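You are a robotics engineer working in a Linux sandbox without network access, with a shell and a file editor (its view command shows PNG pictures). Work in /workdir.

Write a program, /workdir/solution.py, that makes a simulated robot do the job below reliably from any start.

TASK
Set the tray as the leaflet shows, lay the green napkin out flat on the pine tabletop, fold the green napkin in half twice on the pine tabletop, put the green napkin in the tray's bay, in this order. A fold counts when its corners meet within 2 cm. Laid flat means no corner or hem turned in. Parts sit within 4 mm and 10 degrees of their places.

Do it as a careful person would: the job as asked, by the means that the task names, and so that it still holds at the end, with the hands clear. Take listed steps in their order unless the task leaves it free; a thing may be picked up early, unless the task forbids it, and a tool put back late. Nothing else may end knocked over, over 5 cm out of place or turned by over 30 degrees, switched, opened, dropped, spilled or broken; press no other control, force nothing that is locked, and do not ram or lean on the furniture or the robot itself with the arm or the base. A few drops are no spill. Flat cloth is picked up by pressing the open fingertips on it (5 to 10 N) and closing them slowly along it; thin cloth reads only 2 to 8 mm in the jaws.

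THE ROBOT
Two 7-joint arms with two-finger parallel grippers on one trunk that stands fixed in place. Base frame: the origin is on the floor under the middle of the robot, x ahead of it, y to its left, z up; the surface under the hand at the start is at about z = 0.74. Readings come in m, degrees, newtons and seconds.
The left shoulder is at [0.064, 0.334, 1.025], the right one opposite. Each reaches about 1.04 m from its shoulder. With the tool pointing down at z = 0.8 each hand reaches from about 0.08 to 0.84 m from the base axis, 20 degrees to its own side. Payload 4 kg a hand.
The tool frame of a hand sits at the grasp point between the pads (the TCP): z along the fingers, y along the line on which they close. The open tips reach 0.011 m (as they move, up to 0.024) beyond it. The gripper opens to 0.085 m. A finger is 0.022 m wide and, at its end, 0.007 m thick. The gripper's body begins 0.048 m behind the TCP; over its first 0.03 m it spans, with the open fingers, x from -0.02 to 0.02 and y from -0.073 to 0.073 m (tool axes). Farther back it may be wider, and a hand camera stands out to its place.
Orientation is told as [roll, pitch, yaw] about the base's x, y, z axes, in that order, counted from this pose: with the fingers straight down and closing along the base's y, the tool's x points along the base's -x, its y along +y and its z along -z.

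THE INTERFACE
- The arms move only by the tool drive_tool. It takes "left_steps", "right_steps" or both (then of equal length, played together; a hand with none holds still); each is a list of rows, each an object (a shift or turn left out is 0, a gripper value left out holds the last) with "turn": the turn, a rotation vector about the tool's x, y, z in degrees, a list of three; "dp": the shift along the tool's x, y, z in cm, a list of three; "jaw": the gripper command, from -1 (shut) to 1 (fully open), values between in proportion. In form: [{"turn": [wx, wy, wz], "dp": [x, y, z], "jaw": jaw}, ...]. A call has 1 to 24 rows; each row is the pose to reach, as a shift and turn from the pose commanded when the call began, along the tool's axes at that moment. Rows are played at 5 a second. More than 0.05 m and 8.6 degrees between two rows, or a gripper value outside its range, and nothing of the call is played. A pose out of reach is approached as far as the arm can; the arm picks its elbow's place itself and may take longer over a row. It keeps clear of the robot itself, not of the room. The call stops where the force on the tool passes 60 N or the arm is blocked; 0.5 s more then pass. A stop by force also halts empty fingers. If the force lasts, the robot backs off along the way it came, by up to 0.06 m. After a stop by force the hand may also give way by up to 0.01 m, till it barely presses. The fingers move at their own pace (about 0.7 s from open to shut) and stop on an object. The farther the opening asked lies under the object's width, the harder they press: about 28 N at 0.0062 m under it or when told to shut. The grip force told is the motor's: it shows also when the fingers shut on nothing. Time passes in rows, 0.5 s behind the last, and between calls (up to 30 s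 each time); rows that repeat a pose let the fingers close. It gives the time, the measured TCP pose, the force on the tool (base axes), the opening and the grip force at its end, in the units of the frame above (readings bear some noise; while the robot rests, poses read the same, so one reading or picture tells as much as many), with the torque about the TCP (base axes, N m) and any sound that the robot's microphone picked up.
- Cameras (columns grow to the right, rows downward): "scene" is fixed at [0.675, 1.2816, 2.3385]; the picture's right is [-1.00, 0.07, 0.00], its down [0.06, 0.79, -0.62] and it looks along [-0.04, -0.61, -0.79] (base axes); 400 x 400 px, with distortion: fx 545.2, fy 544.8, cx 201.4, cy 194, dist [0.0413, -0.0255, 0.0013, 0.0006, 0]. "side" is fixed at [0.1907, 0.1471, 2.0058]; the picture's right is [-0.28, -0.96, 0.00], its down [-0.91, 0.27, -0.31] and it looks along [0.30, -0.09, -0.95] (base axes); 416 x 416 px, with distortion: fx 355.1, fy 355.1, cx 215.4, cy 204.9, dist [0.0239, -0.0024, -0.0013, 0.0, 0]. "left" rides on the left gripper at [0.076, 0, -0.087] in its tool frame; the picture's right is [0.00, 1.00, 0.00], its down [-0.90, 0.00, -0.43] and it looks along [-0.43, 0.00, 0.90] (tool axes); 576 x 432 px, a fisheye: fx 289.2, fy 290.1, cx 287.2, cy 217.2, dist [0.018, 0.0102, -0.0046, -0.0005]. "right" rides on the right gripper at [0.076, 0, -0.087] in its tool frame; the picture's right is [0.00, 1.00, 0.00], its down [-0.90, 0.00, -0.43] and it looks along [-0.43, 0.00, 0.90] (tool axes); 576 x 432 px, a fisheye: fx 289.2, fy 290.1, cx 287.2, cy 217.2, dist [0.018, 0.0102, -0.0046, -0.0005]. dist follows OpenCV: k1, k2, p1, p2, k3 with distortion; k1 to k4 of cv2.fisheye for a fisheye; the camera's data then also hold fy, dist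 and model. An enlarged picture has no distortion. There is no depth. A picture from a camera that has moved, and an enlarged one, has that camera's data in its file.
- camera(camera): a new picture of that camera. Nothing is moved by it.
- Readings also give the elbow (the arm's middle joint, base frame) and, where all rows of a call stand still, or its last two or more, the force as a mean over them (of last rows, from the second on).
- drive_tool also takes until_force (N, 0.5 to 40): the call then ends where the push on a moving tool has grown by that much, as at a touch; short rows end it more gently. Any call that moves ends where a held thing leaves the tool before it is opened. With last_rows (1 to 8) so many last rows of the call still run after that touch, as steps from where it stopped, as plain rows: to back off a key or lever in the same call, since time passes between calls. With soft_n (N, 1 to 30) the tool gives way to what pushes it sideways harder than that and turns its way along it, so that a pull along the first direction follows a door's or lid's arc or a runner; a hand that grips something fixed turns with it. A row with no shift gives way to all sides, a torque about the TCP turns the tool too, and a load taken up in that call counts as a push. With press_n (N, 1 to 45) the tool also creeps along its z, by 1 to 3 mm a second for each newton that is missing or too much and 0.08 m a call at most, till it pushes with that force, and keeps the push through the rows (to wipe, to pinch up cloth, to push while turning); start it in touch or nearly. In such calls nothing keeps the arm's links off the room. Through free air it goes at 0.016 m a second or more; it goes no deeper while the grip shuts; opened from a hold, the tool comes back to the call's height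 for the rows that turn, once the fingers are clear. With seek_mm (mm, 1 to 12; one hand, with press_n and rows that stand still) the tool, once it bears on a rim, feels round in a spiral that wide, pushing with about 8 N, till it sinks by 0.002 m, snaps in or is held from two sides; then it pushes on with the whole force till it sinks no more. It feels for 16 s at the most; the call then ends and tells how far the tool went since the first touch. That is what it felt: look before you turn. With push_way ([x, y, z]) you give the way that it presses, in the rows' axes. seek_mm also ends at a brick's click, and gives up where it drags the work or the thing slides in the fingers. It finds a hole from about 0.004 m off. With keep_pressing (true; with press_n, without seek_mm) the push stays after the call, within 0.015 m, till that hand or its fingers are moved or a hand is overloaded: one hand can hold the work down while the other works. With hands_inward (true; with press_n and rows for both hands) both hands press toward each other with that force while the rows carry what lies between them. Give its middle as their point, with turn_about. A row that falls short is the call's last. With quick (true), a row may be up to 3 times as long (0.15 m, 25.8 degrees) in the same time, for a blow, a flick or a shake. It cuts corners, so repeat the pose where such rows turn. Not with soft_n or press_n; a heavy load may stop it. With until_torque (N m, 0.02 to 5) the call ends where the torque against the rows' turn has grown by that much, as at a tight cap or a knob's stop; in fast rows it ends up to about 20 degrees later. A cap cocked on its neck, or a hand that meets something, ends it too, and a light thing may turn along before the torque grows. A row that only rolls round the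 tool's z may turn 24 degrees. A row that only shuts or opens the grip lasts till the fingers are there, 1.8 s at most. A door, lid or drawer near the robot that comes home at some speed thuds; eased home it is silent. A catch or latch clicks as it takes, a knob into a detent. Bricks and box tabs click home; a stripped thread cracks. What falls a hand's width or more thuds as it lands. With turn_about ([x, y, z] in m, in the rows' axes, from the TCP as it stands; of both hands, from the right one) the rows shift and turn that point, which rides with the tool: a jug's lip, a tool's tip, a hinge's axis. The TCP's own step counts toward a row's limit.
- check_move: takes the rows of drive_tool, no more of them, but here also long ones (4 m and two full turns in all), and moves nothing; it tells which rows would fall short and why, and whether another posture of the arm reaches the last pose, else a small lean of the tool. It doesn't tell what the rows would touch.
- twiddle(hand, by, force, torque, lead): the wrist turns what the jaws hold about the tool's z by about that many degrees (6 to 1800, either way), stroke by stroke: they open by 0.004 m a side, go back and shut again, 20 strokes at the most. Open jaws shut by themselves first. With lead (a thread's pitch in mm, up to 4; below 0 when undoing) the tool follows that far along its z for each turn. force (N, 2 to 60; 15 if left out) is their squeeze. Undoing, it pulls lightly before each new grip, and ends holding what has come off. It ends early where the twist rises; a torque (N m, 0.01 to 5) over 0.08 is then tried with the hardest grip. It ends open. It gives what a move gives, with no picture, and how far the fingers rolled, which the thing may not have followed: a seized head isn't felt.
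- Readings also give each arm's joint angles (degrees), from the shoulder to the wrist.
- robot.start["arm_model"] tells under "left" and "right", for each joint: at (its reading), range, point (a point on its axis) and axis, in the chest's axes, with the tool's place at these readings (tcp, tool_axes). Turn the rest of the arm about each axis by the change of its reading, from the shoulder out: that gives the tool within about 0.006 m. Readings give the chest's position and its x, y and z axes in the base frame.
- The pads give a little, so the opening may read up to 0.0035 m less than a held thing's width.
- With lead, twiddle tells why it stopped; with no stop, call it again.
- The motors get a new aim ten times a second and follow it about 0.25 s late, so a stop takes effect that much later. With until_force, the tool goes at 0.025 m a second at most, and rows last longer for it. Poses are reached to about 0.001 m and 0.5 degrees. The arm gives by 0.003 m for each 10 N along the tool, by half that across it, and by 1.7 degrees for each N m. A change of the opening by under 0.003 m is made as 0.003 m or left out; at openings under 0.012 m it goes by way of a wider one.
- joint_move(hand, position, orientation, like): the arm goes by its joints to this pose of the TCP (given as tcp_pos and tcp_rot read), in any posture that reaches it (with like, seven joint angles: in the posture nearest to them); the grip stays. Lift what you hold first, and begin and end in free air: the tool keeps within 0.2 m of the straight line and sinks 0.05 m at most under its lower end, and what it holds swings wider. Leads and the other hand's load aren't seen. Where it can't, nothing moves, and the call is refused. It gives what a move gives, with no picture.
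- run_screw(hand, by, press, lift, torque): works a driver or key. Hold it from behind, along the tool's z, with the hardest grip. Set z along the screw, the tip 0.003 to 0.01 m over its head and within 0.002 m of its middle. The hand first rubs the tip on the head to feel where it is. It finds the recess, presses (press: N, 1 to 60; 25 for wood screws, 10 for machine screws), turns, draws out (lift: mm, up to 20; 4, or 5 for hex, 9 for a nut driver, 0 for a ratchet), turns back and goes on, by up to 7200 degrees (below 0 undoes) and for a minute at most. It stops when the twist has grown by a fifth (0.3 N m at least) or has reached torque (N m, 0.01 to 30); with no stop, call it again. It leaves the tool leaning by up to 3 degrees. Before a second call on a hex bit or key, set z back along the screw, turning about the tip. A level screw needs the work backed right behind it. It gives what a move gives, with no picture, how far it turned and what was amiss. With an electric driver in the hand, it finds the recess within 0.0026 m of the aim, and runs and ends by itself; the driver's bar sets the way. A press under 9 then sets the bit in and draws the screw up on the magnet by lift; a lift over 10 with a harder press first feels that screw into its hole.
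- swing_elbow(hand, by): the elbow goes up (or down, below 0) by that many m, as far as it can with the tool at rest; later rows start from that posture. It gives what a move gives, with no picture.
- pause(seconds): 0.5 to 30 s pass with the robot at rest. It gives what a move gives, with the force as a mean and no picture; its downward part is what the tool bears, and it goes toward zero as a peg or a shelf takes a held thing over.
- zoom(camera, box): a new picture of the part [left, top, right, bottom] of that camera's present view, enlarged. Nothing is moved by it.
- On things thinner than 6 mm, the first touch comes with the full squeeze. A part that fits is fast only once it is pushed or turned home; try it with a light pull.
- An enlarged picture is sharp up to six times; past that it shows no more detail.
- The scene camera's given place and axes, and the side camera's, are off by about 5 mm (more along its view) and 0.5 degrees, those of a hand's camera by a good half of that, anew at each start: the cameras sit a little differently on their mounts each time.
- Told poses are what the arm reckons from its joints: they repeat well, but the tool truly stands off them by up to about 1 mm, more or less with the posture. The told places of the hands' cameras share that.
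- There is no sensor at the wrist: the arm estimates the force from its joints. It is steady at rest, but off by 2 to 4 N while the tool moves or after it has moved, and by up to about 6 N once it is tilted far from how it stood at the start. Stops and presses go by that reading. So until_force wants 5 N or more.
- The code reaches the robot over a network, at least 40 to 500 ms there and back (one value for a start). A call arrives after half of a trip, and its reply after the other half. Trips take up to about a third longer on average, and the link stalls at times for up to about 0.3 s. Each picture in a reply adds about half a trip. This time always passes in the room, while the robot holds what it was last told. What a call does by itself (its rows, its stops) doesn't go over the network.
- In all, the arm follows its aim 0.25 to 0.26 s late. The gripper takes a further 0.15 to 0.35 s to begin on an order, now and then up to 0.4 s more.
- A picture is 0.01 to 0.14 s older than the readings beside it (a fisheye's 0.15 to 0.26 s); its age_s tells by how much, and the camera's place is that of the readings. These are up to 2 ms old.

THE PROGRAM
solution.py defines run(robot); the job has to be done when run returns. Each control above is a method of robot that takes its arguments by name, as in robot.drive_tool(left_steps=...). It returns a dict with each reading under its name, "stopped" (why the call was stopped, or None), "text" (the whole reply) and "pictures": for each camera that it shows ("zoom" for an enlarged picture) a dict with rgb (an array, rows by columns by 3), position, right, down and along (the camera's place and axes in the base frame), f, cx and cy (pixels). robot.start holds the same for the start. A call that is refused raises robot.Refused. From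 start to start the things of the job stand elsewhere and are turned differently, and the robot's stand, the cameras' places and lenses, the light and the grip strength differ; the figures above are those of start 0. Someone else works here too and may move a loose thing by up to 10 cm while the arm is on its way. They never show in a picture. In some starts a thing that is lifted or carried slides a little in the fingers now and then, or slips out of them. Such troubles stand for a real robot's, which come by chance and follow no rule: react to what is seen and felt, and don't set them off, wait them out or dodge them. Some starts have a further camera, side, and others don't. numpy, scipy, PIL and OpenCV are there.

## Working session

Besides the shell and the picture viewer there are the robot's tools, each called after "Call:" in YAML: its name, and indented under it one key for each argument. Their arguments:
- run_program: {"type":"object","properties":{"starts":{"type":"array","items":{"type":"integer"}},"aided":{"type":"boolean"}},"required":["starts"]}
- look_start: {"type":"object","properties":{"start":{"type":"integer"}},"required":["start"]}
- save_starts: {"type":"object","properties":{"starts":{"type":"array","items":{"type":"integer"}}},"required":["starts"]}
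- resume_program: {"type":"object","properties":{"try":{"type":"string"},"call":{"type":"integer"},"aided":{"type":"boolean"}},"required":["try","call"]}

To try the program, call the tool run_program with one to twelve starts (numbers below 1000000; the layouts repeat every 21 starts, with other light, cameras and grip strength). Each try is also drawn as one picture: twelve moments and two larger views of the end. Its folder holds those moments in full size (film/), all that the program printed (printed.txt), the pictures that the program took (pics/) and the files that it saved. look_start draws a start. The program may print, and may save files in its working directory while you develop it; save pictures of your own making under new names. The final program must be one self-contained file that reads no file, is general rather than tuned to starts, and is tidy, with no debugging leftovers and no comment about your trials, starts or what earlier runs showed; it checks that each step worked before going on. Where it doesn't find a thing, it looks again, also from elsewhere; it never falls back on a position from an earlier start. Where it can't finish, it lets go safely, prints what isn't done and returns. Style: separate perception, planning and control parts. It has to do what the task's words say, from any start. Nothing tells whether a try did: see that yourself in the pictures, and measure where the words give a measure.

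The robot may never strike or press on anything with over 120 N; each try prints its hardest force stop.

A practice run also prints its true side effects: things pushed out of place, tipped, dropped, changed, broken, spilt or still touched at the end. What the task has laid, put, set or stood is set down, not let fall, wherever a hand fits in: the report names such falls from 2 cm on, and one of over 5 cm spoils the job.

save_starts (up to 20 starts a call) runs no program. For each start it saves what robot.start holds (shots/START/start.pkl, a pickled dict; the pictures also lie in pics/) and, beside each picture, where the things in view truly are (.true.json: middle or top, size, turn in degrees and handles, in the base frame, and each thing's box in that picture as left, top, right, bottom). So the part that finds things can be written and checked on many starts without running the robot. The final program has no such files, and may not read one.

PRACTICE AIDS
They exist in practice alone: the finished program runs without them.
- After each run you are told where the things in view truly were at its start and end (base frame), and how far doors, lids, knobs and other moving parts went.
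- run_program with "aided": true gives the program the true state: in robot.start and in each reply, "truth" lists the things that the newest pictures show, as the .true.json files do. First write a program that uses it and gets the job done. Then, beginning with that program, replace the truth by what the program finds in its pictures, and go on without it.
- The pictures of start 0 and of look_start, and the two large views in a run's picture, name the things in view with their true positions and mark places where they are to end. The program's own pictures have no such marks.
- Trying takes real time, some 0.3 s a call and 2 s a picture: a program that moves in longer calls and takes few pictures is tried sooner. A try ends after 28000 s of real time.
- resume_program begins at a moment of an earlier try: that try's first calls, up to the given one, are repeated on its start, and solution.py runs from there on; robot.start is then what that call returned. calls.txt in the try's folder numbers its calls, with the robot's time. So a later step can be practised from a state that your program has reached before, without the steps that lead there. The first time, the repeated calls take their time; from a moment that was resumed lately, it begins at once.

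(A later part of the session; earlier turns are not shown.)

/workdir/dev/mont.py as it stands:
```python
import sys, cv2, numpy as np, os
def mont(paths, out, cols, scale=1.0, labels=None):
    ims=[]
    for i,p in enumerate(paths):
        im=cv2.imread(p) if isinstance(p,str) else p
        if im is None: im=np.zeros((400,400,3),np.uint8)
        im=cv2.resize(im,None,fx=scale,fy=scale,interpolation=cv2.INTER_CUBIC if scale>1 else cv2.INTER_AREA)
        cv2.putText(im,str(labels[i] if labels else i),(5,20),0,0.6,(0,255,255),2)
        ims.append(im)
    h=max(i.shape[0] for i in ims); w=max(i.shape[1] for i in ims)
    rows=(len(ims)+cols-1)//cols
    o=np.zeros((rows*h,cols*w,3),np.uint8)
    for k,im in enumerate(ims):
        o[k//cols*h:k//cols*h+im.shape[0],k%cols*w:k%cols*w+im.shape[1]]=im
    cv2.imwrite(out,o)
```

```bash
cd /workdir; cat dev/b2.py; echo ------; cat dev/c2.py; echo ------; cat dev/m.py
```

```text
import numpy as np, cv2, pickle, os
from scipy.spatial.transform import Rotation as Rot
np.set_printoptions(precision=4, suppress=True, linewidth=200, legacy='1.25')
DOWN = np.diag([1., -1., -1.])
CAM = np.array([0.076, 0, -0.087])
SH = {'left': np.array([0.064, 0.334, 1.025]), 'right': np.array([0.064, -0.334, 1.025])}
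LOG = open('log.txt', 'a')
def log(*a): print(*a, file=LOG, flush=True)
def rpy(r): return Rot.from_euler('xyz', r, degrees=True).as_matrix() @ np.diag([-1., 1., -1.])
def unit(a): return np.array([np.cos(np.radians(a)), np.sin(np.radians(a)), 0])
def ori(a):
    """a = heading of the camera's side, lean of the wrist toward x and y"""
    return (Rot.from_rotvec([-a[2], a[1], 0], degrees=True)*Rot.from_euler('z', a[0], degrees=True)).as_matrix() @ DOWN
def unori(R, near):
    w = -R[:, 2]; h = np.hypot(w[0], w[1]); lean = w[:2]/max(h, 1e-9)*np.degrees(np.arctan2(h, w[2]))
    x = Rot.from_rotvec([lean[1], -lean[0], 0], degrees=True).apply(R[:, 0]); y = np.degrees(np.arctan2(x[1], x[0]))
    return np.r_[near+(y-near+180) % 360-180, lean]
def P(p, head=0, lean=(0, 0)): return np.r_[p, head, lean[:2]].astype(float)
def tipz(gap): return np.interp(gap, [0, 0.02, 0.035, 0.05, 0.07, 0.085], [0.0245, 0.024, 0.0228, 0.0207, 0.016, 0.011])
def tip(p, head, lean=(0, 0), gap=0):
    q = P(p, head, lean); R = ori(q[3:]); q[:3] -= R[:, 2]*tipz(gap); q[2] += 0.009*abs(R[2, 0])+0.005*abs(R[2, 1]); return q
def reach(h, q): return np.linalg.norm(q[:3]-0.3095*ori(q[3:])[:, 2]-SH[h])
def jawof(gap): return float(np.clip(gap/0.085*2-1, -1, 1))
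def dz(z): return np.array([0, 0, z, 0, 0, 0])
class Ctl:
    def __init__(s, robot):
        s.r = robot; s.last = robot.start; s.q = {h: P([0, 0, 0]) for h in SH}
        s.sync('left'); s.sync('right')
    def meas(s, h): return np.r_[s.last[h+'_tcp_pos'], unori(rpy(s.last[h+'_tcp_rot']), s.q[h][3])]
    def sync(s, h): s.q[h] = s.meas(h)
    def home(s, hands=('left', 'right')):
        for h in hands:
            s.last = s.r.joint_move(hand=h, position=[0.47, SH[h][1]*0.9, 1.03], orientation=[0, 0, 180], like=[0, 20, 0, 85, 0, 75, 0])
            s.q[h][3] = 0; s.sync(h)
    def play(s, paths, jaws=None, **kw):
        n = len(next(iter(paths.values()))); s.ok = True
        for a in range(0, n, 24):
            args = {}
            for h, path in paths.items():
                rows = []; R = ori(s.q[h][3:])
                for k, q in enumerate(path[a:a+24]):
                    row = dict(dp=list(100*R.T@(q[:3]-s.q[h][:3])), turn=list(Rot.from_matrix(R.T@ori(q[3:])).as_rotvec(degrees=True)))
                    if jaws is not None: row['jaw'] = jawof(jaws if np.isscalar(jaws) else jaws[a+k])
                    rows.append(row)
                args[h+'_steps'] = rows
            s.last = s.r.drive_tool(**args, **kw)
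            for h, path in paths.items():
                s.q[h] = path[a:a+24][-1].copy(); m = s.meas(h); bad = np.linalg.norm((m-s.q[h])[:3]) > 0.010
                if s.last['stopped'] or kw.get('press_n') or bad:
                    if not kw and 'held thing' not in (s.last['stopped'] or '') and np.linalg.norm((m-s.q[h])[:3]) > 0.015: log('short', h, s.q[h].round(3), m.round(3), round(reach(h, m), 3), (s.last['stopped'] or '')[:60]); s.ok = False
                    s.sync(h)
                elif a+24 >= n: s.q[h] += 0.5*(m-s.q[h])
            if not s.ok: raise RuntimeError('short')
            if s.last["stopped"]: break
        return s.last
    def path(s, goals, step=0.04, hold=1):
        ways = {h: np.array([s.q[h]]+(list(g) if np.ndim(g) == 2 else [g])) for h, g in goals.items()}
        cost = np.max([np.maximum(np.linalg.norm(np.diff(w[:, :3], axis=0), axis=1)/step, np.linalg.norm(np.diff(w[:, 3:], axis=0), axis=1)/8) for w in ways.values()], axis=0)+1e-6
        S = np.r_[0, np.cumsum(cost)]; n = int(np.ceil(S[-1]))
        v = np.minimum(1, np.minimum(np.arange(1, n+3), np.arange(n+2, 0, -1))/2) if n > 2 else np.ones(n)
        t = np.r_[np.cumsum(v)/v.sum()*S[-1], [S[-1]]*hold]
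        return {h: np.array([np.interp(t, S, w[:, i]) for i in range(6)]).T for h, w in ways.items()}
    def moves(s, goals, gap=None, step=0.04, hold=0, **kw):
        if isinstance(goals, list): goals = {h: [g[h] for g in goals] for h in goals[0]}
        s.play(s.path(goals, step, hold), gap, **kw)
        if 'held thing' in (s.last['stopped'] or '') and all(s.last[h+'_finger_gap'] > 0.02 for h in goals):
            s.play(s.path({h: g[-1] if np.ndim(g) == 2 else g for h, g in goals.items()}, step, hold), gap, **kw)
        return s.last
    def move(s, h, q, **kw): return s.moves({h: q}, **kw)
    def up(s, hands, z, **kw): return s.moves({h: s.q[h]+dz(z) for h in hands}, **kw)
    def state(s, tag=''):
        r = s.last
        log(tag, 't', r['time'], *[f"{h[0]}: z {r[h+'_tcp_pos'][2]} F {r[h+'_force'][2]} gap {r[h+'_finger_gap']}" for h in SH], (r['stopped'] or '')[:50])
    def zoom(s, cam, Pt, half_m):
        if cam in SH:
            R = rpy(s.last[cam+'_tcp_rot']); pos = np.array(s.last[cam+'_tcp_pos']) + R@CAM
            ax = R @ np.array([[0, 1, 0], [-0.9026, 0, -0.4304], [-0.4304, 0, 0.9026]]).T
        else:
            pic = s.r.start['pictures'][cam] if cam in s.r.start.get('pictures', {}) else None
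            if pic is None: s.pic0 = pic = getattr(s, 'pic0', None) or s.r.camera(camera=cam)['pictures'][cam]
            pos = pic['position']; ax = np.c_[pic['right'], pic['down'], pic['along']]
        x, y, z = (np.array(Pt)-pos) @ ax; d = np.linalg.norm([x, y, z])
        if cam in SH:
            k = 289*np.arctan2(np.hypot(x, y), z)/np.hypot(x, y); u, v, f, W, H = 287+k*x, 217+k*y, 289, 576, 432
        else: f = pic['f']; u, v = pic['cx']+f*x/z, pic['cy']+f*y/z; H, W = pic['rgb'].shape[:2]
        hw = min(f*half_m/d, H/2); u = np.clip(u, hw, W-hw); v = np.clip(v, hw, H-hw)
        return s.r.zoom(camera=cam, box=[u-hw, v-hw, u+hw, v+hw])
def thing(r, name):
    for o in r.get('truth', []):
        if o['name'] == name: return o
def startno():
    import re
    m = re.search(r'start(\d+)', os.getcwd()); return int(m.group(1)) if m else -1
def mm(a): return np.round(np.array(a)*1000).astype(int).tolist()
def shot(c, Pt, half, tag, cam='scene'):
    n = thing(c.zoom(cam, Pt, half), 'green napkin'); log(tag, n and (mm(n['own_corners']), n['top_z'], n['lies_open']))
    return n and np.array(n['own_corners'])
def run(robot):
    import traceback
    try: main(robot)
    except Exception: log(traceback.format_exc()[-120:])
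------
TZ = 0.741
def pair(mid, a, half, z, tilts, gap=0, roll=0, inward=False):
    """a: direction from right hand to left; tilts lean the wrists outward; roll leans both toward direction a+90"""
    m = np.r_[mid[:2], z]; u = unit(a); v = unit(a+90)*roll
    return {'left': tip(m+u*half, a, u*tilts[0]+v, gap), 'right': tip(m-u*half, a if inward else a-180, -u*tilts[1]+v, gap)}
def lifted(G, z): return {h: q+dz(z) for h, q in G.items()}
def touch(c, G, gap): c.moves([lifted(G, 0.05), lifted(G, 0.002)], gap=gap)
def pinch(c, G, gap, press=8, step=0.0032):
    touch(c, G, gap)
    js = [gap]*3+list(np.arange(gap-step, 0.008, -step))+[0]*4
    for k in range(5):
        c.play({h: [c.q[h]]*len(js[:24]) for h in G}, js[:24], press_n=press)
        if c.last['stopped']:
            now = max(c.last[h+'_finger_gap'] for h in G); js = [j for j in js if j < now-0.002] or [0]*3
        else: js = js[24:]
        if not js: break
def gaps(c): return [(c.last[h+'_finger_gap'], c.last[h+'_grasp_force']) for h in SH]
def laypath(f, start, u, H, S, z0, zend):
    return [f(start+u*S*k, zend+(z0+H-zend)*(1-k**1.25)) for k in np.linspace(0, 1, 9)]
def frame(C):
    good = [i for i in range(4) if abs(C[i][2]-0.741) < 0.004]
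    M = np.array([[-1, 1], [-1, -1], [1, -1], [1, 1]])*0.176
    a = (M[good, 0]+1j*M[good, 1]); b = C[good, 0]+1j*C[good, 1]
    r = np.vdot(a-a.mean(), b-b.mean()); r /= abs(r); m = b.mean()-r*a.mean()
    return np.array([m.real, m.imag, 0.741]), np.degrees(np.angle(r))+90
def release(c, G, u, gap=0.03):
    c.moves({h: c.q[h] for h in G}, gap=gap); c.moves({h: [c.q[h]+np.r_[u*0.015+[0, 0, 0.02], 0, 0, 0], c.q[h]+np.r_[u*0.02+[0, 0, 0.12], 0, 0, 0]] for h in G}, step=0.03)
def corners(robot): return np.array(thing(robot.camera(camera='scene'), 'green napkin')['own_corners'])
def spread(C): return mm(max(np.linalg.norm(a-b) for a in C for b in C))
def ang(d): return np.degrees(np.arctan2(d[1], d[0]))
def grab(c, G, g, tag, press=10):
    pinch(c, G, g, press, 0.006); gs = [[x[0] for x in gaps(c)]]
    for j in range(5):
        wide = [h for h in G if c.last[h+'_finger_gap'] > 0.0048]
        if not wide: break
        if j == 0: c.play({h: [c.q[h]]*3 for h in wide}, 0)
        elif j % 2: c.play({h: [c.q[h]+dz(0.006)]*4+[c.q[h]]*3 for h in wide}, [0, 0.018, 0.018, 0, 0, 0, 0])
        else: c.play({h: [c.q[h]]*6 for h in wide}, [0.024]*2+[0]*4)
        gs.append([x[0] for x in gaps(c)])
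    c.up(G, 0.02, step=0.007); gs.append([x[0] for x in gaps(c)]); log(tag, mm(np.array(gs)*10))
def trayc(r):
    o = thing(r, 'guest tray')
    return np.array(o['centre']) if o else np.array(thing(r, "tray's bay").get('top', thing(r, "tray's bay").get('centre')))+[0.061, 0, 0.005]
def rolls(c): return [round(float(np.degrees(np.arcsin(rpy(c.last[h+'_tcp_rot'])[2, 1]))), 1) for h in SH]
def drag(c, G, ways, g=0.06, press=6):
    c.moves([lifted(G, 0.05), lifted(G, 0.002)], gap=g)
    c.play({h: [c.q[h]]*3 for h in G}, press_n=press)
    for E in ways:
        for h in E: E[h][2] = c.q[h][2]
    c.moves(ways, step=0.018, press_n=press); c.up(G, 0.05)
------
def main(robot):
    c = Ctl(robot); v = startno(); var = v//21
    C = np.array(thing(robot.start, 'green napkin')['own_corners']); t = trayc(robot.start)
    log('start', v); c.home()
    m, a = frame(C); goal = np.array([t[0]-0.01, t[1]+0.325, TZ]); t0 = (5, 20)
    G = pair(m, a, 0.13, TZ, t0, 0.06); c.moves(lifted(G, 0.12), gap=0.06)
    drag(c, G, [pair(goal, 90, 0.13, TZ, t0, 0.06)])
    V = [(10, 10, 0.06), (10, 20, 0.06), (35, 10, 0.06), (35, 20, 0.08), (22, 16, 0.08)]
    def err(C, a): n = unit(a-90); w = unit(a); return mm([((C[3]+C[0])/2-c.meas('left')[:3])@n, ((C[2]+C[1])/2-c.meas('right')[:3])@n]), mm([(C[3]-C[0])@w, (C[2]-C[1])@w])
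    for k in range(5):
        ti, pr, g = V[(k+var) % 5]; tl = (ti, max(ti, 15))
        C = corners(robot); A, B = (C[0]+C[3])/2, (C[1]+C[2])/2; m = (A+B)/2; a = ang(A-B); hs = np.linalg.norm(A-B)/2-0.018
        G = pair(m, a, hs, TZ, tl, g)
        touch(c, G, g); r0 = rolls(c); e0 = err(C, a)
        js = [g]*3+list(np.arange(g-0.006, 0.008, -0.006))+[0]*4
        c.play({h: [c.q[h]]*len(js) for h in G}, js, press_n=pr); r1 = rolls(c); st = c.last['stopped']
        if st: js = [j for j in js if j < max(x[0] for x in gaps(c))-0.002]+[0]; c.play({h: [c.q[h]]*len(js) for h in G}, js, press_n=pr)
        g1 = [x[0] for x in gaps(c)]
        c.up(G, 0.03, step=0.008); g2 = [x[0] for x in gaps(c)]; D = corners(robot); e1 = err(D, a)
        log((ti, pr, g), 'len', mm([np.linalg.norm(C[3]-C[0]), np.linalg.norm(C[2]-C[1])]), 'roll', r0, r1, 'gap', mm(np.array([g1, g2])*10), 'd', e1[0], 'lat', e0[1], e1[1], 'S' if st else '')
        if k == 4: break
        c.up(G, -0.022, step=0.012); c.moves({h: c.q[h] for h in G}, gap=0.04); c.up(G, 0.05)
        s = -1 if k % 2 == 0 else 1; n = unit(a-90)*s
        hem = (D[0]+D[1])/2 if s < 0 else (D[2]+D[3])/2; short = 0.352-np.linalg.norm(D[0]+D[1]-D[2]-D[3])/2
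        p = hem-n*0.05; G = pair(p, a, 0.12, TZ, t0, 0.04)
        drag(c, G, [pair(p+n*min(short+0.012, 0.14 if s < 0 else 0.08), a, 0.12, TZ, t0, 0.04), pair(goal+unit(0)*s*0.126, 90, 0.12, TZ, t0, 0.04)], 0.04) if s < 0 else \
        drag(c, G, [pair(p-n*0.06, a, 0.12, TZ, t0, 0.04), pair(p+n*(short-0.05), a, 0.12, TZ, t0, 0.04), pair(goal+unit(0)*s*0.126, 90, 0.12, TZ, t0, 0.04)], 0.04)
    u = -unit(0); L = 0.178-g/2
    f = lambda p, z, r=0: pair(p, 90, hs+0.001, z, tl, roll=r)
    st = np.array([t[0]+0.06, t[1]+0.325, 0])
    c.moves([pair(m, a, hs+0.001, TZ+L+0.02, tl), f(st, TZ+L+0.02)], step=0.022, hold=2)
    C = corners(robot); log('hang', mm(C[3]-C[0]), mm(C[2]-C[1]))
    c.moves(laypath(f, st, u, L+0.012, 0.19, TZ, 0.748), step=0.018)
    C = corners(robot); log('laid', mm(C[3]-C[0]), mm(C[2]-C[1]))
    release(c, G, u)
    C = corners(robot); log('ERR1', mm(C[3]-C[0])[:2], mm(C[2]-C[1])[:2])
```

```bash
cd /workdir; ls; ls runs | tail -30; cat dev/show.py
```

```text
dev
pics
runs
shots
solution.py
start0
012_start61
012_start82
013_start2
013_start33
013_start52
013_start82
014_start0
014_start21
014_start42
014_start63
015_start0
015_start105
015_start126
015_start147
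015_start21
015_start42
015_start63
015_start84
016_start21
017_start0
017_start21
017_start42
017_start63
017_start84
018_start108
018_start2
018_start33
018_start52
018_start82
018_start92
import sys,glob,cv2; sys.path.insert(0,'/workdir/dev')
from mont import mont
import os
# usage: show.py dirglob cols size [slice]
ds=sorted(glob.glob('/workdir/runs/'+sys.argv[1])); cols=int(sys.argv[2]); size=int(sys.argv[3])
ims=[];lab=[]
for d in ds:
    fs=[f for f in sorted(glob.glob(d+'/pics/*.png'),key=lambda f:int(os.path.basename(f).split('_')[0])) if '/000_' not in f]
    if len(sys.argv)>4:
        a=sys.argv[4]
        fs=eval('fs['+a+']') if ':' in a else [fs[int(k)] for k in a.split(',') if int(k)<len(fs)]
    for f in fs:
        im=cv2.imread(f)
        import json; j=json.load(open(f[:-4]+'.json'))
        if j['down'][2]>0.2: im=im[::-1,::-1].copy()
        s=size/max(im.shape[:2]); ims.append(cv2.resize(im,None,fx=s,fy=s,interpolation=cv2.INTER_AREA)); lab.append(d.split('start')[-1]+':'+os.path.basename(f)[:3])
mont(ims,'/workdir/dev/a.png',cols,labels=lab)
```

Call:
run_program:
  starts: [0,23,54,77,99,124]
  aided: true

```text
start 0: the program ran to its end; ended at 62 s after 23 calls; force stops 0; side effects: gt napkin is still touched; picture: runs/019_start0/film.png
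truly, at the start (base frame, m): copper cup middle [0.554, -0.364, 0.76], turned -65.0 degrees; copper cup middle [0.787, -0.336, 0.76], turned 67.0 degrees; salt shaker middle [0.378, -0.364, 0.769], turned -26.0 degrees; pepper shaker middle [0.375, -0.511, 0.769], turned -60.0 degrees; mini white pumpkin middle [0.466, -0.447, 0.76], turned -93.0 degrees; mini orange pumpkin middle [0.438, -0.367, 0.761], turned -81.0 degrees; thanks card middle [0.695, -0.387, 0.776], turned -85.0 degrees; votive candle middle [0.484, -0.529, 0.774], turned 29.0 degrees; votive candle middle [0.536, -0.444, 0.774], turned 42.0 degrees; green napkin middle [0.523, 0.172, 0.74], its own corners [[0.335, 0.347, 0.741], [0.351, -0.006, 0.741], [0.702, 0.003, 0.741], [0.686, 0.356, 0.741]], 100% lying open; pine tabletop top [0.64, 0.0, 0.74], turned -90.0 degrees; tray's bay top [0.484, -0.17, 0.748], turned -90.0 degrees; card block middle [0.695, -0.387, 0.748], turned -85.0 degrees; guest tray middle [0.545, -0.17, 0.753], turned -90.0 degrees
truly, at the end (base frame, m): copper cup middle [0.554, -0.364, 0.76], turned -65.0 degrees; copper cup middle [0.787, -0.336, 0.76], turned 67.0 degrees; salt shaker middle [0.378, -0.364, 0.769], turned -26.0 degrees; pepper shaker middle [0.375, -0.511, 0.769], turned -60.0 degrees; mini white pumpkin middle [0.466, -0.447, 0.76], turned -93.0 degrees; mini orange pumpkin middle [0.438, -0.367, 0.761], turned -81.0 degrees; thanks card middle [0.695, -0.387, 0.776], turned -85.0 degrees; votive candle middle [0.484, -0.529, 0.774], turned 29.0 degrees; votive candle middle [0.536, -0.444, 0.774], turned 42.0 degrees; green napkin middle [0.502, 0.151, 0.75], its own corners [[0.376, 0.337, 0.741], [0.37, -0.017, 0.741], [0.622, -0.028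, 0.741], [0.625, 0.325, 0.741]], 74% lying open; pine tabletop top [0.64, 0.0, 0.74], turned -90.0 degrees; tray's bay top [0.484, -0.17, 0.748], turned -90.0 degrees; guest tray middle [0.545, -0.17, 0.753], turned -90.0 degrees; tray leaflet middle [0.849, -0.05, 0.873], turned -90.0 degrees; card block middle [0.695, -0.387, 0.748], turned -85.0 degrees

start 23: the program ran to its end; ended at 53 s after 12 calls; force stops 0; side effects: gt napkin is still touched; picture: runs/019_start23/film.png
truly, at the start (base frame, m): copper cup middle [0.647, -0.184, 0.76], turned 45.0 degrees; copper cup middle [0.679, -0.368, 0.76], turned 62.0 degrees; salt shaker middle [0.57, -0.277, 0.769], turned -19.0 degrees; pepper shaker middle [0.683, -0.275, 0.769], turned 87.0 degrees; mini white pumpkin middle [0.494, -0.308, 0.76], turned -145.0 degrees; mini orange pumpkin middle [0.513, -0.183, 0.761], turned -105.0 degrees; thanks card middle [0.868, -0.248, 0.776], turned -101.0 degrees; votive candle middle [0.728, -0.221, 0.774], turned -90.0 degrees; votive candle middle [0.491, -0.39, 0.774], turned -114.0 degrees; green napkin middle [0.645, 0.318, 0.74], its own corners [[0.477, 0.512, 0.741], [0.455, 0.16, 0.741], [0.805, 0.132, 0.741], [0.827, 0.484, 0.741]], 100% lying open; pine tabletop top [0.74, 0.15, 0.74], turned -90.0 degrees; tray's bay top [0.584, -0.02, 0.748], turned -90.0 degrees; guest tray middle [0.645, -0.02, 0.753], turned -90.0 degrees
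truly, at the end (base frame, m): copper cup middle [0.647, -0.184, 0.76], turned 45.0 degrees; copper cup middle [0.679, -0.368, 0.76], turned 62.0 degrees; salt shaker middle [0.57, -0.277, 0.769], turned -19.0 degrees; pepper shaker middle [0.683, -0.275, 0.769], turned 87.0 degrees; mini white pumpkin middle [0.494, -0.308, 0.76], turned -145.0 degrees; mini orange pumpkin middle [0.513, -0.183, 0.761], turned -105.0 degrees; thanks card middle [0.868, -0.248, 0.776], turned -101.0 degrees; votive candle middle [0.728, -0.221, 0.774], turned -90.0 degrees; votive candle middle [0.491, -0.39, 0.774], turned -114.0 degrees; green napkin middle [0.643, 0.306, 0.744], its own corners [[0.499, 0.49, 0.741], [0.499, 0.135, 0.741], [0.783, 0.129, 0.741], [0.779, 0.482, 0.741]], 84% lying open; pine tabletop top [0.74, 0.15, 0.74], turned -90.0 degrees; tray's bay top [0.584, -0.02, 0.748], turned -90.0 degrees; guest tray middle [0.645, -0.02, 0.753], turned -90.0 degrees; tray leaflet middle [0.949, 0.1, 0.873], turned -90.0 degrees

start 54: the program ran to its end; ended at 173 s after 60 calls; force stops 0; side effects: gt napkin is still touched; picture: runs/019_start54/film.png
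truly, at the start (base frame, m): copper cup middle [0.52, -0.454, 0.76], turned -143.0 degrees; copper cup middle [0.72, -0.371, 0.76], turned -10.0 degrees; salt shaker middle [0.535, -0.534, 0.769], turned 126.0 degrees; pepper shaker middle [0.333, -0.546, 0.769], turned -28.0 degrees; mini white pumpkin middle [0.335, -0.467, 0.76], turned 98.0 degrees; mini orange pumpkin middle [0.428, -0.431, 0.761], turned -106.0 degrees; thanks card middle [0.657, -0.466, 0.776], turned -90.0 degrees; votive candle middle [0.443, -0.577, 0.774], turned 81.0 degrees; votive candle middle [0.351, -0.399, 0.774], turned 75.0 degrees; green napkin middle [0.473, 0.181, 0.74], its own corners [[0.312, 0.381, 0.741], [0.277, 0.03, 0.741], [0.625, -0.012, 0.741], [0.661, 0.339, 0.741]], 100% lying open; pine tabletop top [0.59, -0.05, 0.74], turned -90.0 degrees; tray's bay top [0.434, -0.22, 0.748], turned -90.0 degrees; card block middle [0.657, -0.466, 0.748], turned -90.0 degrees; guest tray middle [0.495, -0.22, 0.753], turned -90.0 degrees
truly, at the end (base frame, m): copper cup middle [0.52, -0.454, 0.76], turned -143.0 degrees; copper cup middle [0.72, -0.371, 0.76], turned -10.0 degrees; salt shaker middle [0.535, -0.534, 0.769], turned 126.0 degrees; pepper shaker middle [0.333, -0.546, 0.769], turned -28.0 degrees; mini white pumpkin middle [0.335, -0.467, 0.76], turned 98.0 degrees; mini orange pumpkin middle [0.428, -0.431, 0.761], turned -106.0 degrees; thanks card middle [0.657, -0.466, 0.776], turned -90.0 degrees; votive candle middle [0.443, -0.577, 0.774], turned 81.0 degrees; votive candle middle [0.351, -0.399, 0.774], turned 75.0 degrees; green napkin middle [0.508, 0.104, 0.747], its own corners [[0.356, 0.274, 0.741], [0.381, -0.078, 0.741], [0.654, -0.062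, 0.741], [0.629, 0.29, 0.741]], 82% lying open; pine tabletop top [0.59, -0.05, 0.74], turned -90.0 degrees; tray's bay top [0.434, -0.22, 0.748], turned -90.0 degrees; guest tray middle [0.495, -0.22, 0.753], turned -90.0 degrees; tray leaflet middle [0.799, -0.1, 0.873], turned -90.0 degrees; card block middle [0.657, -0.466, 0.748], turned -90.0 degrees

start 77: the program ran to its end; ended at 79 s after 10 calls; force stops 0; side effects: gt napkin is still touched; picture: runs/019_start77/film.png
truly, at the start (base frame, m): copper cup middle [0.823, -0.339, 0.76], turned 17.0 degrees; copper cup middle [0.668, -0.323, 0.76], turned -154.0 degrees; salt shaker middle [0.458, -0.374, 0.769], turned 165.0 degrees; pepper shaker middle [0.538, -0.406, 0.769], turned 18.0 degrees; mini white pumpkin middle [0.584, -0.314, 0.76], turned -145.0 degrees; mini orange pumpkin middle [0.518, -0.301, 0.761], turned -81.0 degrees; thanks card middle [0.749, -0.302, 0.776], turned -96.0 degrees; votive candle middle [0.462, -0.507, 0.774], turned 23.0 degrees; votive candle middle [0.673, -0.414, 0.774], turned 179.0 degrees; green napkin middle [0.616, 0.22, 0.74], its own corners [[0.488, 0.442, 0.741], [0.399, 0.1, 0.741], [0.737, 0.006, 0.741], [0.826, 0.348, 0.741]], 100% lying open; pine tabletop top [0.69, 0.05, 0.74], turned -90.0 degrees; tray's bay top [0.534, -0.12, 0.748], turned -90.0 degrees; card block middle [0.749, -0.302, 0.748], turned -96.0 degrees; guest tray middle [0.595, -0.12, 0.753], turned -90.0 degrees
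truly, at the end (base frame, m): copper cup middle [0.823, -0.339, 0.76], turned 17.0 degrees; copper cup middle [0.668, -0.323, 0.76], turned -154.0 degrees; salt shaker middle [0.458, -0.374, 0.769], turned 165.0 degrees; pepper shaker middle [0.538, -0.406, 0.769], turned 18.0 degrees; mini white pumpkin middle [0.584, -0.314, 0.76], turned -145.0 degrees; mini orange pumpkin middle [0.518, -0.301, 0.761], turned -81.0 degrees; thanks card middle [0.749, -0.302, 0.776], turned -96.0 degrees; votive candle middle [0.462, -0.507, 0.774], turned 23.0 degrees; votive candle middle [0.673, -0.414, 0.774], turned 179.0 degrees; green napkin middle [0.594, 0.204, 0.744], its own corners [[0.456, 0.392, 0.741], [0.452, 0.038, 0.741], [0.725, 0.026, 0.741], [0.731, 0.377, 0.741]], 82% lying open; pine tabletop top [0.69, 0.05, 0.74], turned -90.0 degrees; tray's bay top [0.534, -0.12, 0.748], turned -90.0 degrees; guest tray middle [0.595, -0.12, 0.753], turned -90.0 degrees; tray leaflet middle [0.893, -0.025, 0.873], turned -91.0 degrees; card block middle [0.749, -0.302, 0.748], turned -96.0 degrees

start 99: the program ran to its end; ended at 90 s after 35 calls; force stops 0; side effects: gt napkin is still touched; picture: runs/019_start99/film.png
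truly, at the start (base frame, m): copper cup middle [0.393, -0.367, 0.76], turned 88.0 degrees; copper cup middle [0.576, -0.309, 0.76], turned 65.0 degrees; salt shaker middle [0.407, -0.25, 0.769], turned -78.0 degrees; pepper shaker middle [0.601, -0.432, 0.769], turned -162.0 degrees; mini white pumpkin middle [0.467, -0.413, 0.76], turned -144.0 degrees; mini orange pumpkin middle [0.499, -0.249, 0.761], turned -95.0 degrees; thanks card middle [0.749, -0.31, 0.776], turned -109.0 degrees; votive candle middle [0.862, -0.257, 0.774], turned -27.0 degrees; votive candle middle [0.738, -0.436, 0.774], turned -114.0 degrees; green napkin middle [0.552, 0.316, 0.74], its own corners [[0.379, 0.506, 0.741], [0.366, 0.153, 0.741], [0.717, 0.134, 0.741], [0.729, 0.487, 0.741]], 100% lying open; pine tabletop top [0.64, 0.1, 0.74], turned -90.0 degrees; tray's bay top [0.484, -0.07, 0.748], turned -90.0 degrees; guest tray middle [0.545, -0.07, 0.753], turned -90.0 degrees; card block middle [0.749, -0.31, 0.748], turned -109.0 degrees; tray leaflet middle [0.849, 0.05, 0.873], turned -90.0 degrees
truly, at the end (base frame, m): copper cup middle [0.393, -0.367, 0.76], turned 88.0 degrees; copper cup middle [0.576, -0.309, 0.76], turned 65.0 degrees; salt shaker middle [0.407, -0.25, 0.769], turned -78.0 degrees; pepper shaker middle [0.601, -0.432, 0.769], turned -162.0 degrees; mini white pumpkin middle [0.467, -0.413, 0.76], turned -144.0 degrees; mini orange pumpkin middle [0.499, -0.249, 0.761], turned -95.0 degrees; thanks card middle [0.749, -0.31, 0.776], turned -109.0 degrees; votive candle middle [0.862, -0.257, 0.774], turned -27.0 degrees; votive candle middle [0.738, -0.436, 0.774], turned -114.0 degrees; green napkin middle [0.545, 0.248, 0.745], its own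 corners [[0.394, 0.43, 0.741], [0.401, 0.076, 0.741], [0.688, 0.076, 0.741], [0.676, 0.428, 0.741]], 85% lying open; pine tabletop top [0.64, 0.1, 0.74], turned -90.0 degrees; tray's bay top [0.484, -0.07, 0.748], turned -90.0 degrees; guest tray middle [0.545, -0.07, 0.753], turned -90.0 degrees; tray leaflet middle [0.849, 0.05, 0.873], turned -90.0 degrees

start 124: the program ran to its end; ended at 111 s after 47 calls; force stops 0; side effects: gt napkin is still touched; picture: runs/019_start124/film.png
truly, at the start (base frame, m): copper cup middle [0.791, -0.226, 0.76], turned 154.0 degrees; copper cup middle [0.557, -0.357, 0.76], turned -96.0 degrees; salt shaker middle [0.382, -0.438, 0.769], turned -52.0 degrees; pepper shaker middle [0.405, -0.257, 0.769], turned 165.0 degrees; mini white pumpkin middle [0.456, -0.379, 0.76], turned -69.0 degrees; mini orange pumpkin middle [0.474, -0.301, 0.761], turned -79.0 degrees; thanks card middle [0.688, -0.255, 0.776], turned -51.0 degrees; votive candle middle [0.389, -0.314, 0.774], turned -90.0 degrees; votive candle middle [0.75, -0.395, 0.774], turned -143.0 degrees; green napkin middle [0.547, 0.24, 0.741], its own corners [[0.432, 0.469, 0.741], [0.324, 0.133, 0.741], [0.654, 0.045, 0.777], [0.764, 0.355, 0.741]], 100% lying open; pine tabletop top [0.64, 0.1, 0.74], turned -90.0 degrees; tray's bay top [0.484, -0.07, 0.748], turned -90.0 degrees; guest tray middle [0.545, -0.07, 0.753], turned -90.0 degrees; tray leaflet middle [0.842, 0.037, 0.873], turned -91.0 degrees; card block middle [0.688, -0.255, 0.748], turned -51.0 degrees
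truly, at the end (base frame, m): copper cup middle [0.791, -0.226, 0.76], turned 154.0 degrees; copper cup middle [0.557, -0.357, 0.76], turned -96.0 degrees; salt shaker middle [0.382, -0.438, 0.769], turned -52.0 degrees; pepper shaker middle [0.405, -0.257, 0.769], turned 165.0 degrees; mini white pumpkin middle [0.456, -0.379, 0.76], turned -69.0 degrees; mini orange pumpkin middle [0.474, -0.301, 0.761], turned -79.0 degrees; thanks card middle [0.688, -0.255, 0.776], turned -51.0 degrees; votive candle middle [0.389, -0.314, 0.774], turned -90.0 degrees; votive candle middle [0.75, -0.395, 0.774], turned -143.0 degrees; green napkin middle [0.507, 0.252, 0.744], its own corners [[0.337, 0.422, 0.741], [0.388, 0.071, 0.741], [0.633, 0.075, 0.741], [0.646, 0.427, 0.741]], 83% lying open; pine tabletop top [0.64, 0.1, 0.74], turned -90.0 degrees; tray's bay top [0.484, -0.07, 0.748], turned -90.0 degrees; guest tray middle [0.545, -0.07, 0.753], turned -90.0 degrees; tray leaflet middle [0.842, 0.037, 0.873], turned -91.0 degrees; card block middle [0.688, -0.255, 0.748], turned -51.0 degrees
```

```bash
cd /workdir; for d in runs/019_*; do echo $d; cat $d/log.txt; done
```

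```text
runs/019_start0
start 0
(10, 10, 0.06) len [348, 351] roll [0.1, 0.2] [0.6, -0.5] gap [[32, 28], [28, 28]] d [0, 0] lat [-7, -6] [-10, -10] 
short right [  0.501  -0.002   0.796 -90.396  -0.79  -15.595] [  0.495  -0.004   0.782 -90.5    -0.133 -15.199] 0.5 
, in play
    if not s.ok: raise RuntimeError('short')
                 ^^^^^^^^^^^^^^^^^^^^^^^^^^^
RuntimeError: short

runs/019_start124
start 124
(10, 10, 0.06) len [346, 348] roll [-0.1, 0.0] [0.3, -0.5] gap [[23, 29], [23, 29]] d [0, -2] lat [-6, -5] [-10, -9] 
(10, 20, 0.06) len [312, 309] roll [-0.3, -0.2] [0.0, -0.5] gap [[101, 104], [92, 29]] d [-13, -2] lat [-5, -5] [1, 1] 
(35, 10, 0.06) len [346, 344] roll [0.1, 0.2] [0.2, 0.1] gap [[29, 29], [29, 29]] d [0, -2] lat [-13, -3] [-16, -14] 
short right [  0.514   0.1     0.796 -88.554  -0.305 -35.922] [  0.508   0.098   0.777 -89.075   0.912 -34.79 ] 0.516 
, in play
    if not s.ok: raise RuntimeError('short')
                 ^^^^^^^^^^^^^^^^^^^^^^^^^^^
RuntimeError: short

runs/019_start23
start 23
short left [ 0.645  0.464  0.796 89.05  -1.626  9.53 ] [ 0.638  0.464  0.779 89.226 -0.162 10.003] 0.605 
short right [  0.647   0.154   0.797 -90.677  -2.818 -15.874] [  0.639   0.152   0.773 -90.757  -1.37  -14.884] 0.7 
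, in play
    if not s.ok: raise RuntimeError('short')
                 ^^^^^^^^^^^^^^^^^^^^^^^^^^^
RuntimeError: short

runs/019_start54
start 54
(35, 10, 0.06) len [347, 347] roll [-0.2, 0.2] [-0.0, -0.6] gap [[17, 29], [17, 29]] d [16, -1] lat [-7, -7] [-25, -21] 
(35, 20, 0.08) len [327, 326] roll [-0.2, -0.2] [-0.0, -0.1] gap [[20, 55], [20, 23]] d [16, -5] lat [-4, -4] [-26, -22] 
(22, 16, 0.08) len [351, 317] roll [-0.2, 0.0] [0.3, -0.6] gap [[64, 104], [29, 20]] d [-2, -11] lat [-3, -1] [-13, -12] 
(10, 10, 0.06) len [300, 298] roll [-0.1, 0.1] [0.2, -0.4] gap [[29, 35], [23, 29]] d [-25, 0] lat [1, 2] [19, 15] 
short right [  0.506  -0.059   0.796 -88.821  -0.563 -15.315] [  0.501  -0.06    0.782 -88.874   0.488 -14.893] 0.484 
, in play
    if not s.ok: raise RuntimeError('short')
                 ^^^^^^^^^^^^^^^^^^^^^^^^^^^
RuntimeError: short

runs/019_start77
start 77
e 53, in _answer
Refused: the controller broke the call off; the robot may have moved

runs/019_start99
start 99
(22, 16, 0.08) len [347, 351] roll [-0.2, 0.2] [-0.3, -0.7] gap [[64, 68], [24, 24]] d [0, 9] lat [-7, -6] [-9, -8] 
(10, 10, 0.06) len [302, 300] roll [0.0, -0.1] [0.4, -0.1] gap [[64, 76], [16, 76]] d [-21, -2] lat [-2, -1] [8, 8] 
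short right [  0.548   0.096   0.797 -88.135  -0.474 -15.424] [  0.546   0.093   0.782 -88.239   0.162 -14.802] 0.597 
, in play
    if not s.ok: raise RuntimeError('short')
                 ^^^^^^^^^^^^^^^^^^^^^^^^^^^
RuntimeError: short
```

```bash
cd /workdir; cut -c1-250 runs/019_start23/calls.txt; cut -c1-250 runs/019_start77/calls.txt; cat runs/019_start77/printed.txt; ls runs/019_start23
```

```text
1 8.2 s joint_move
2 16.8 s joint_move
3 21.0 s drive_tool
4 23.1 s drive_tool
5 24.7 s drive_tool
6 26.2 s drive_tool
7 27.9 s drive_tool
8 28.4 s camera
9 30.7 s drive_tool
10 33.7 s drive_tool
11 50.4 s drive_tool
12 52.6 s drive_tool
1 8.1 s joint_move
2 16.5 s joint_move
3 20.3 s drive_tool
4 22.0 s drive_tool
5 23.2 s drive_tool
6 25.2 s drive_tool
7 26.2 s drive_tool
8 26.4 s camera
9 28.5 s drive_tool
calls.txt
film
film.png
log.txt
pics
printed.txt
solution.py
```

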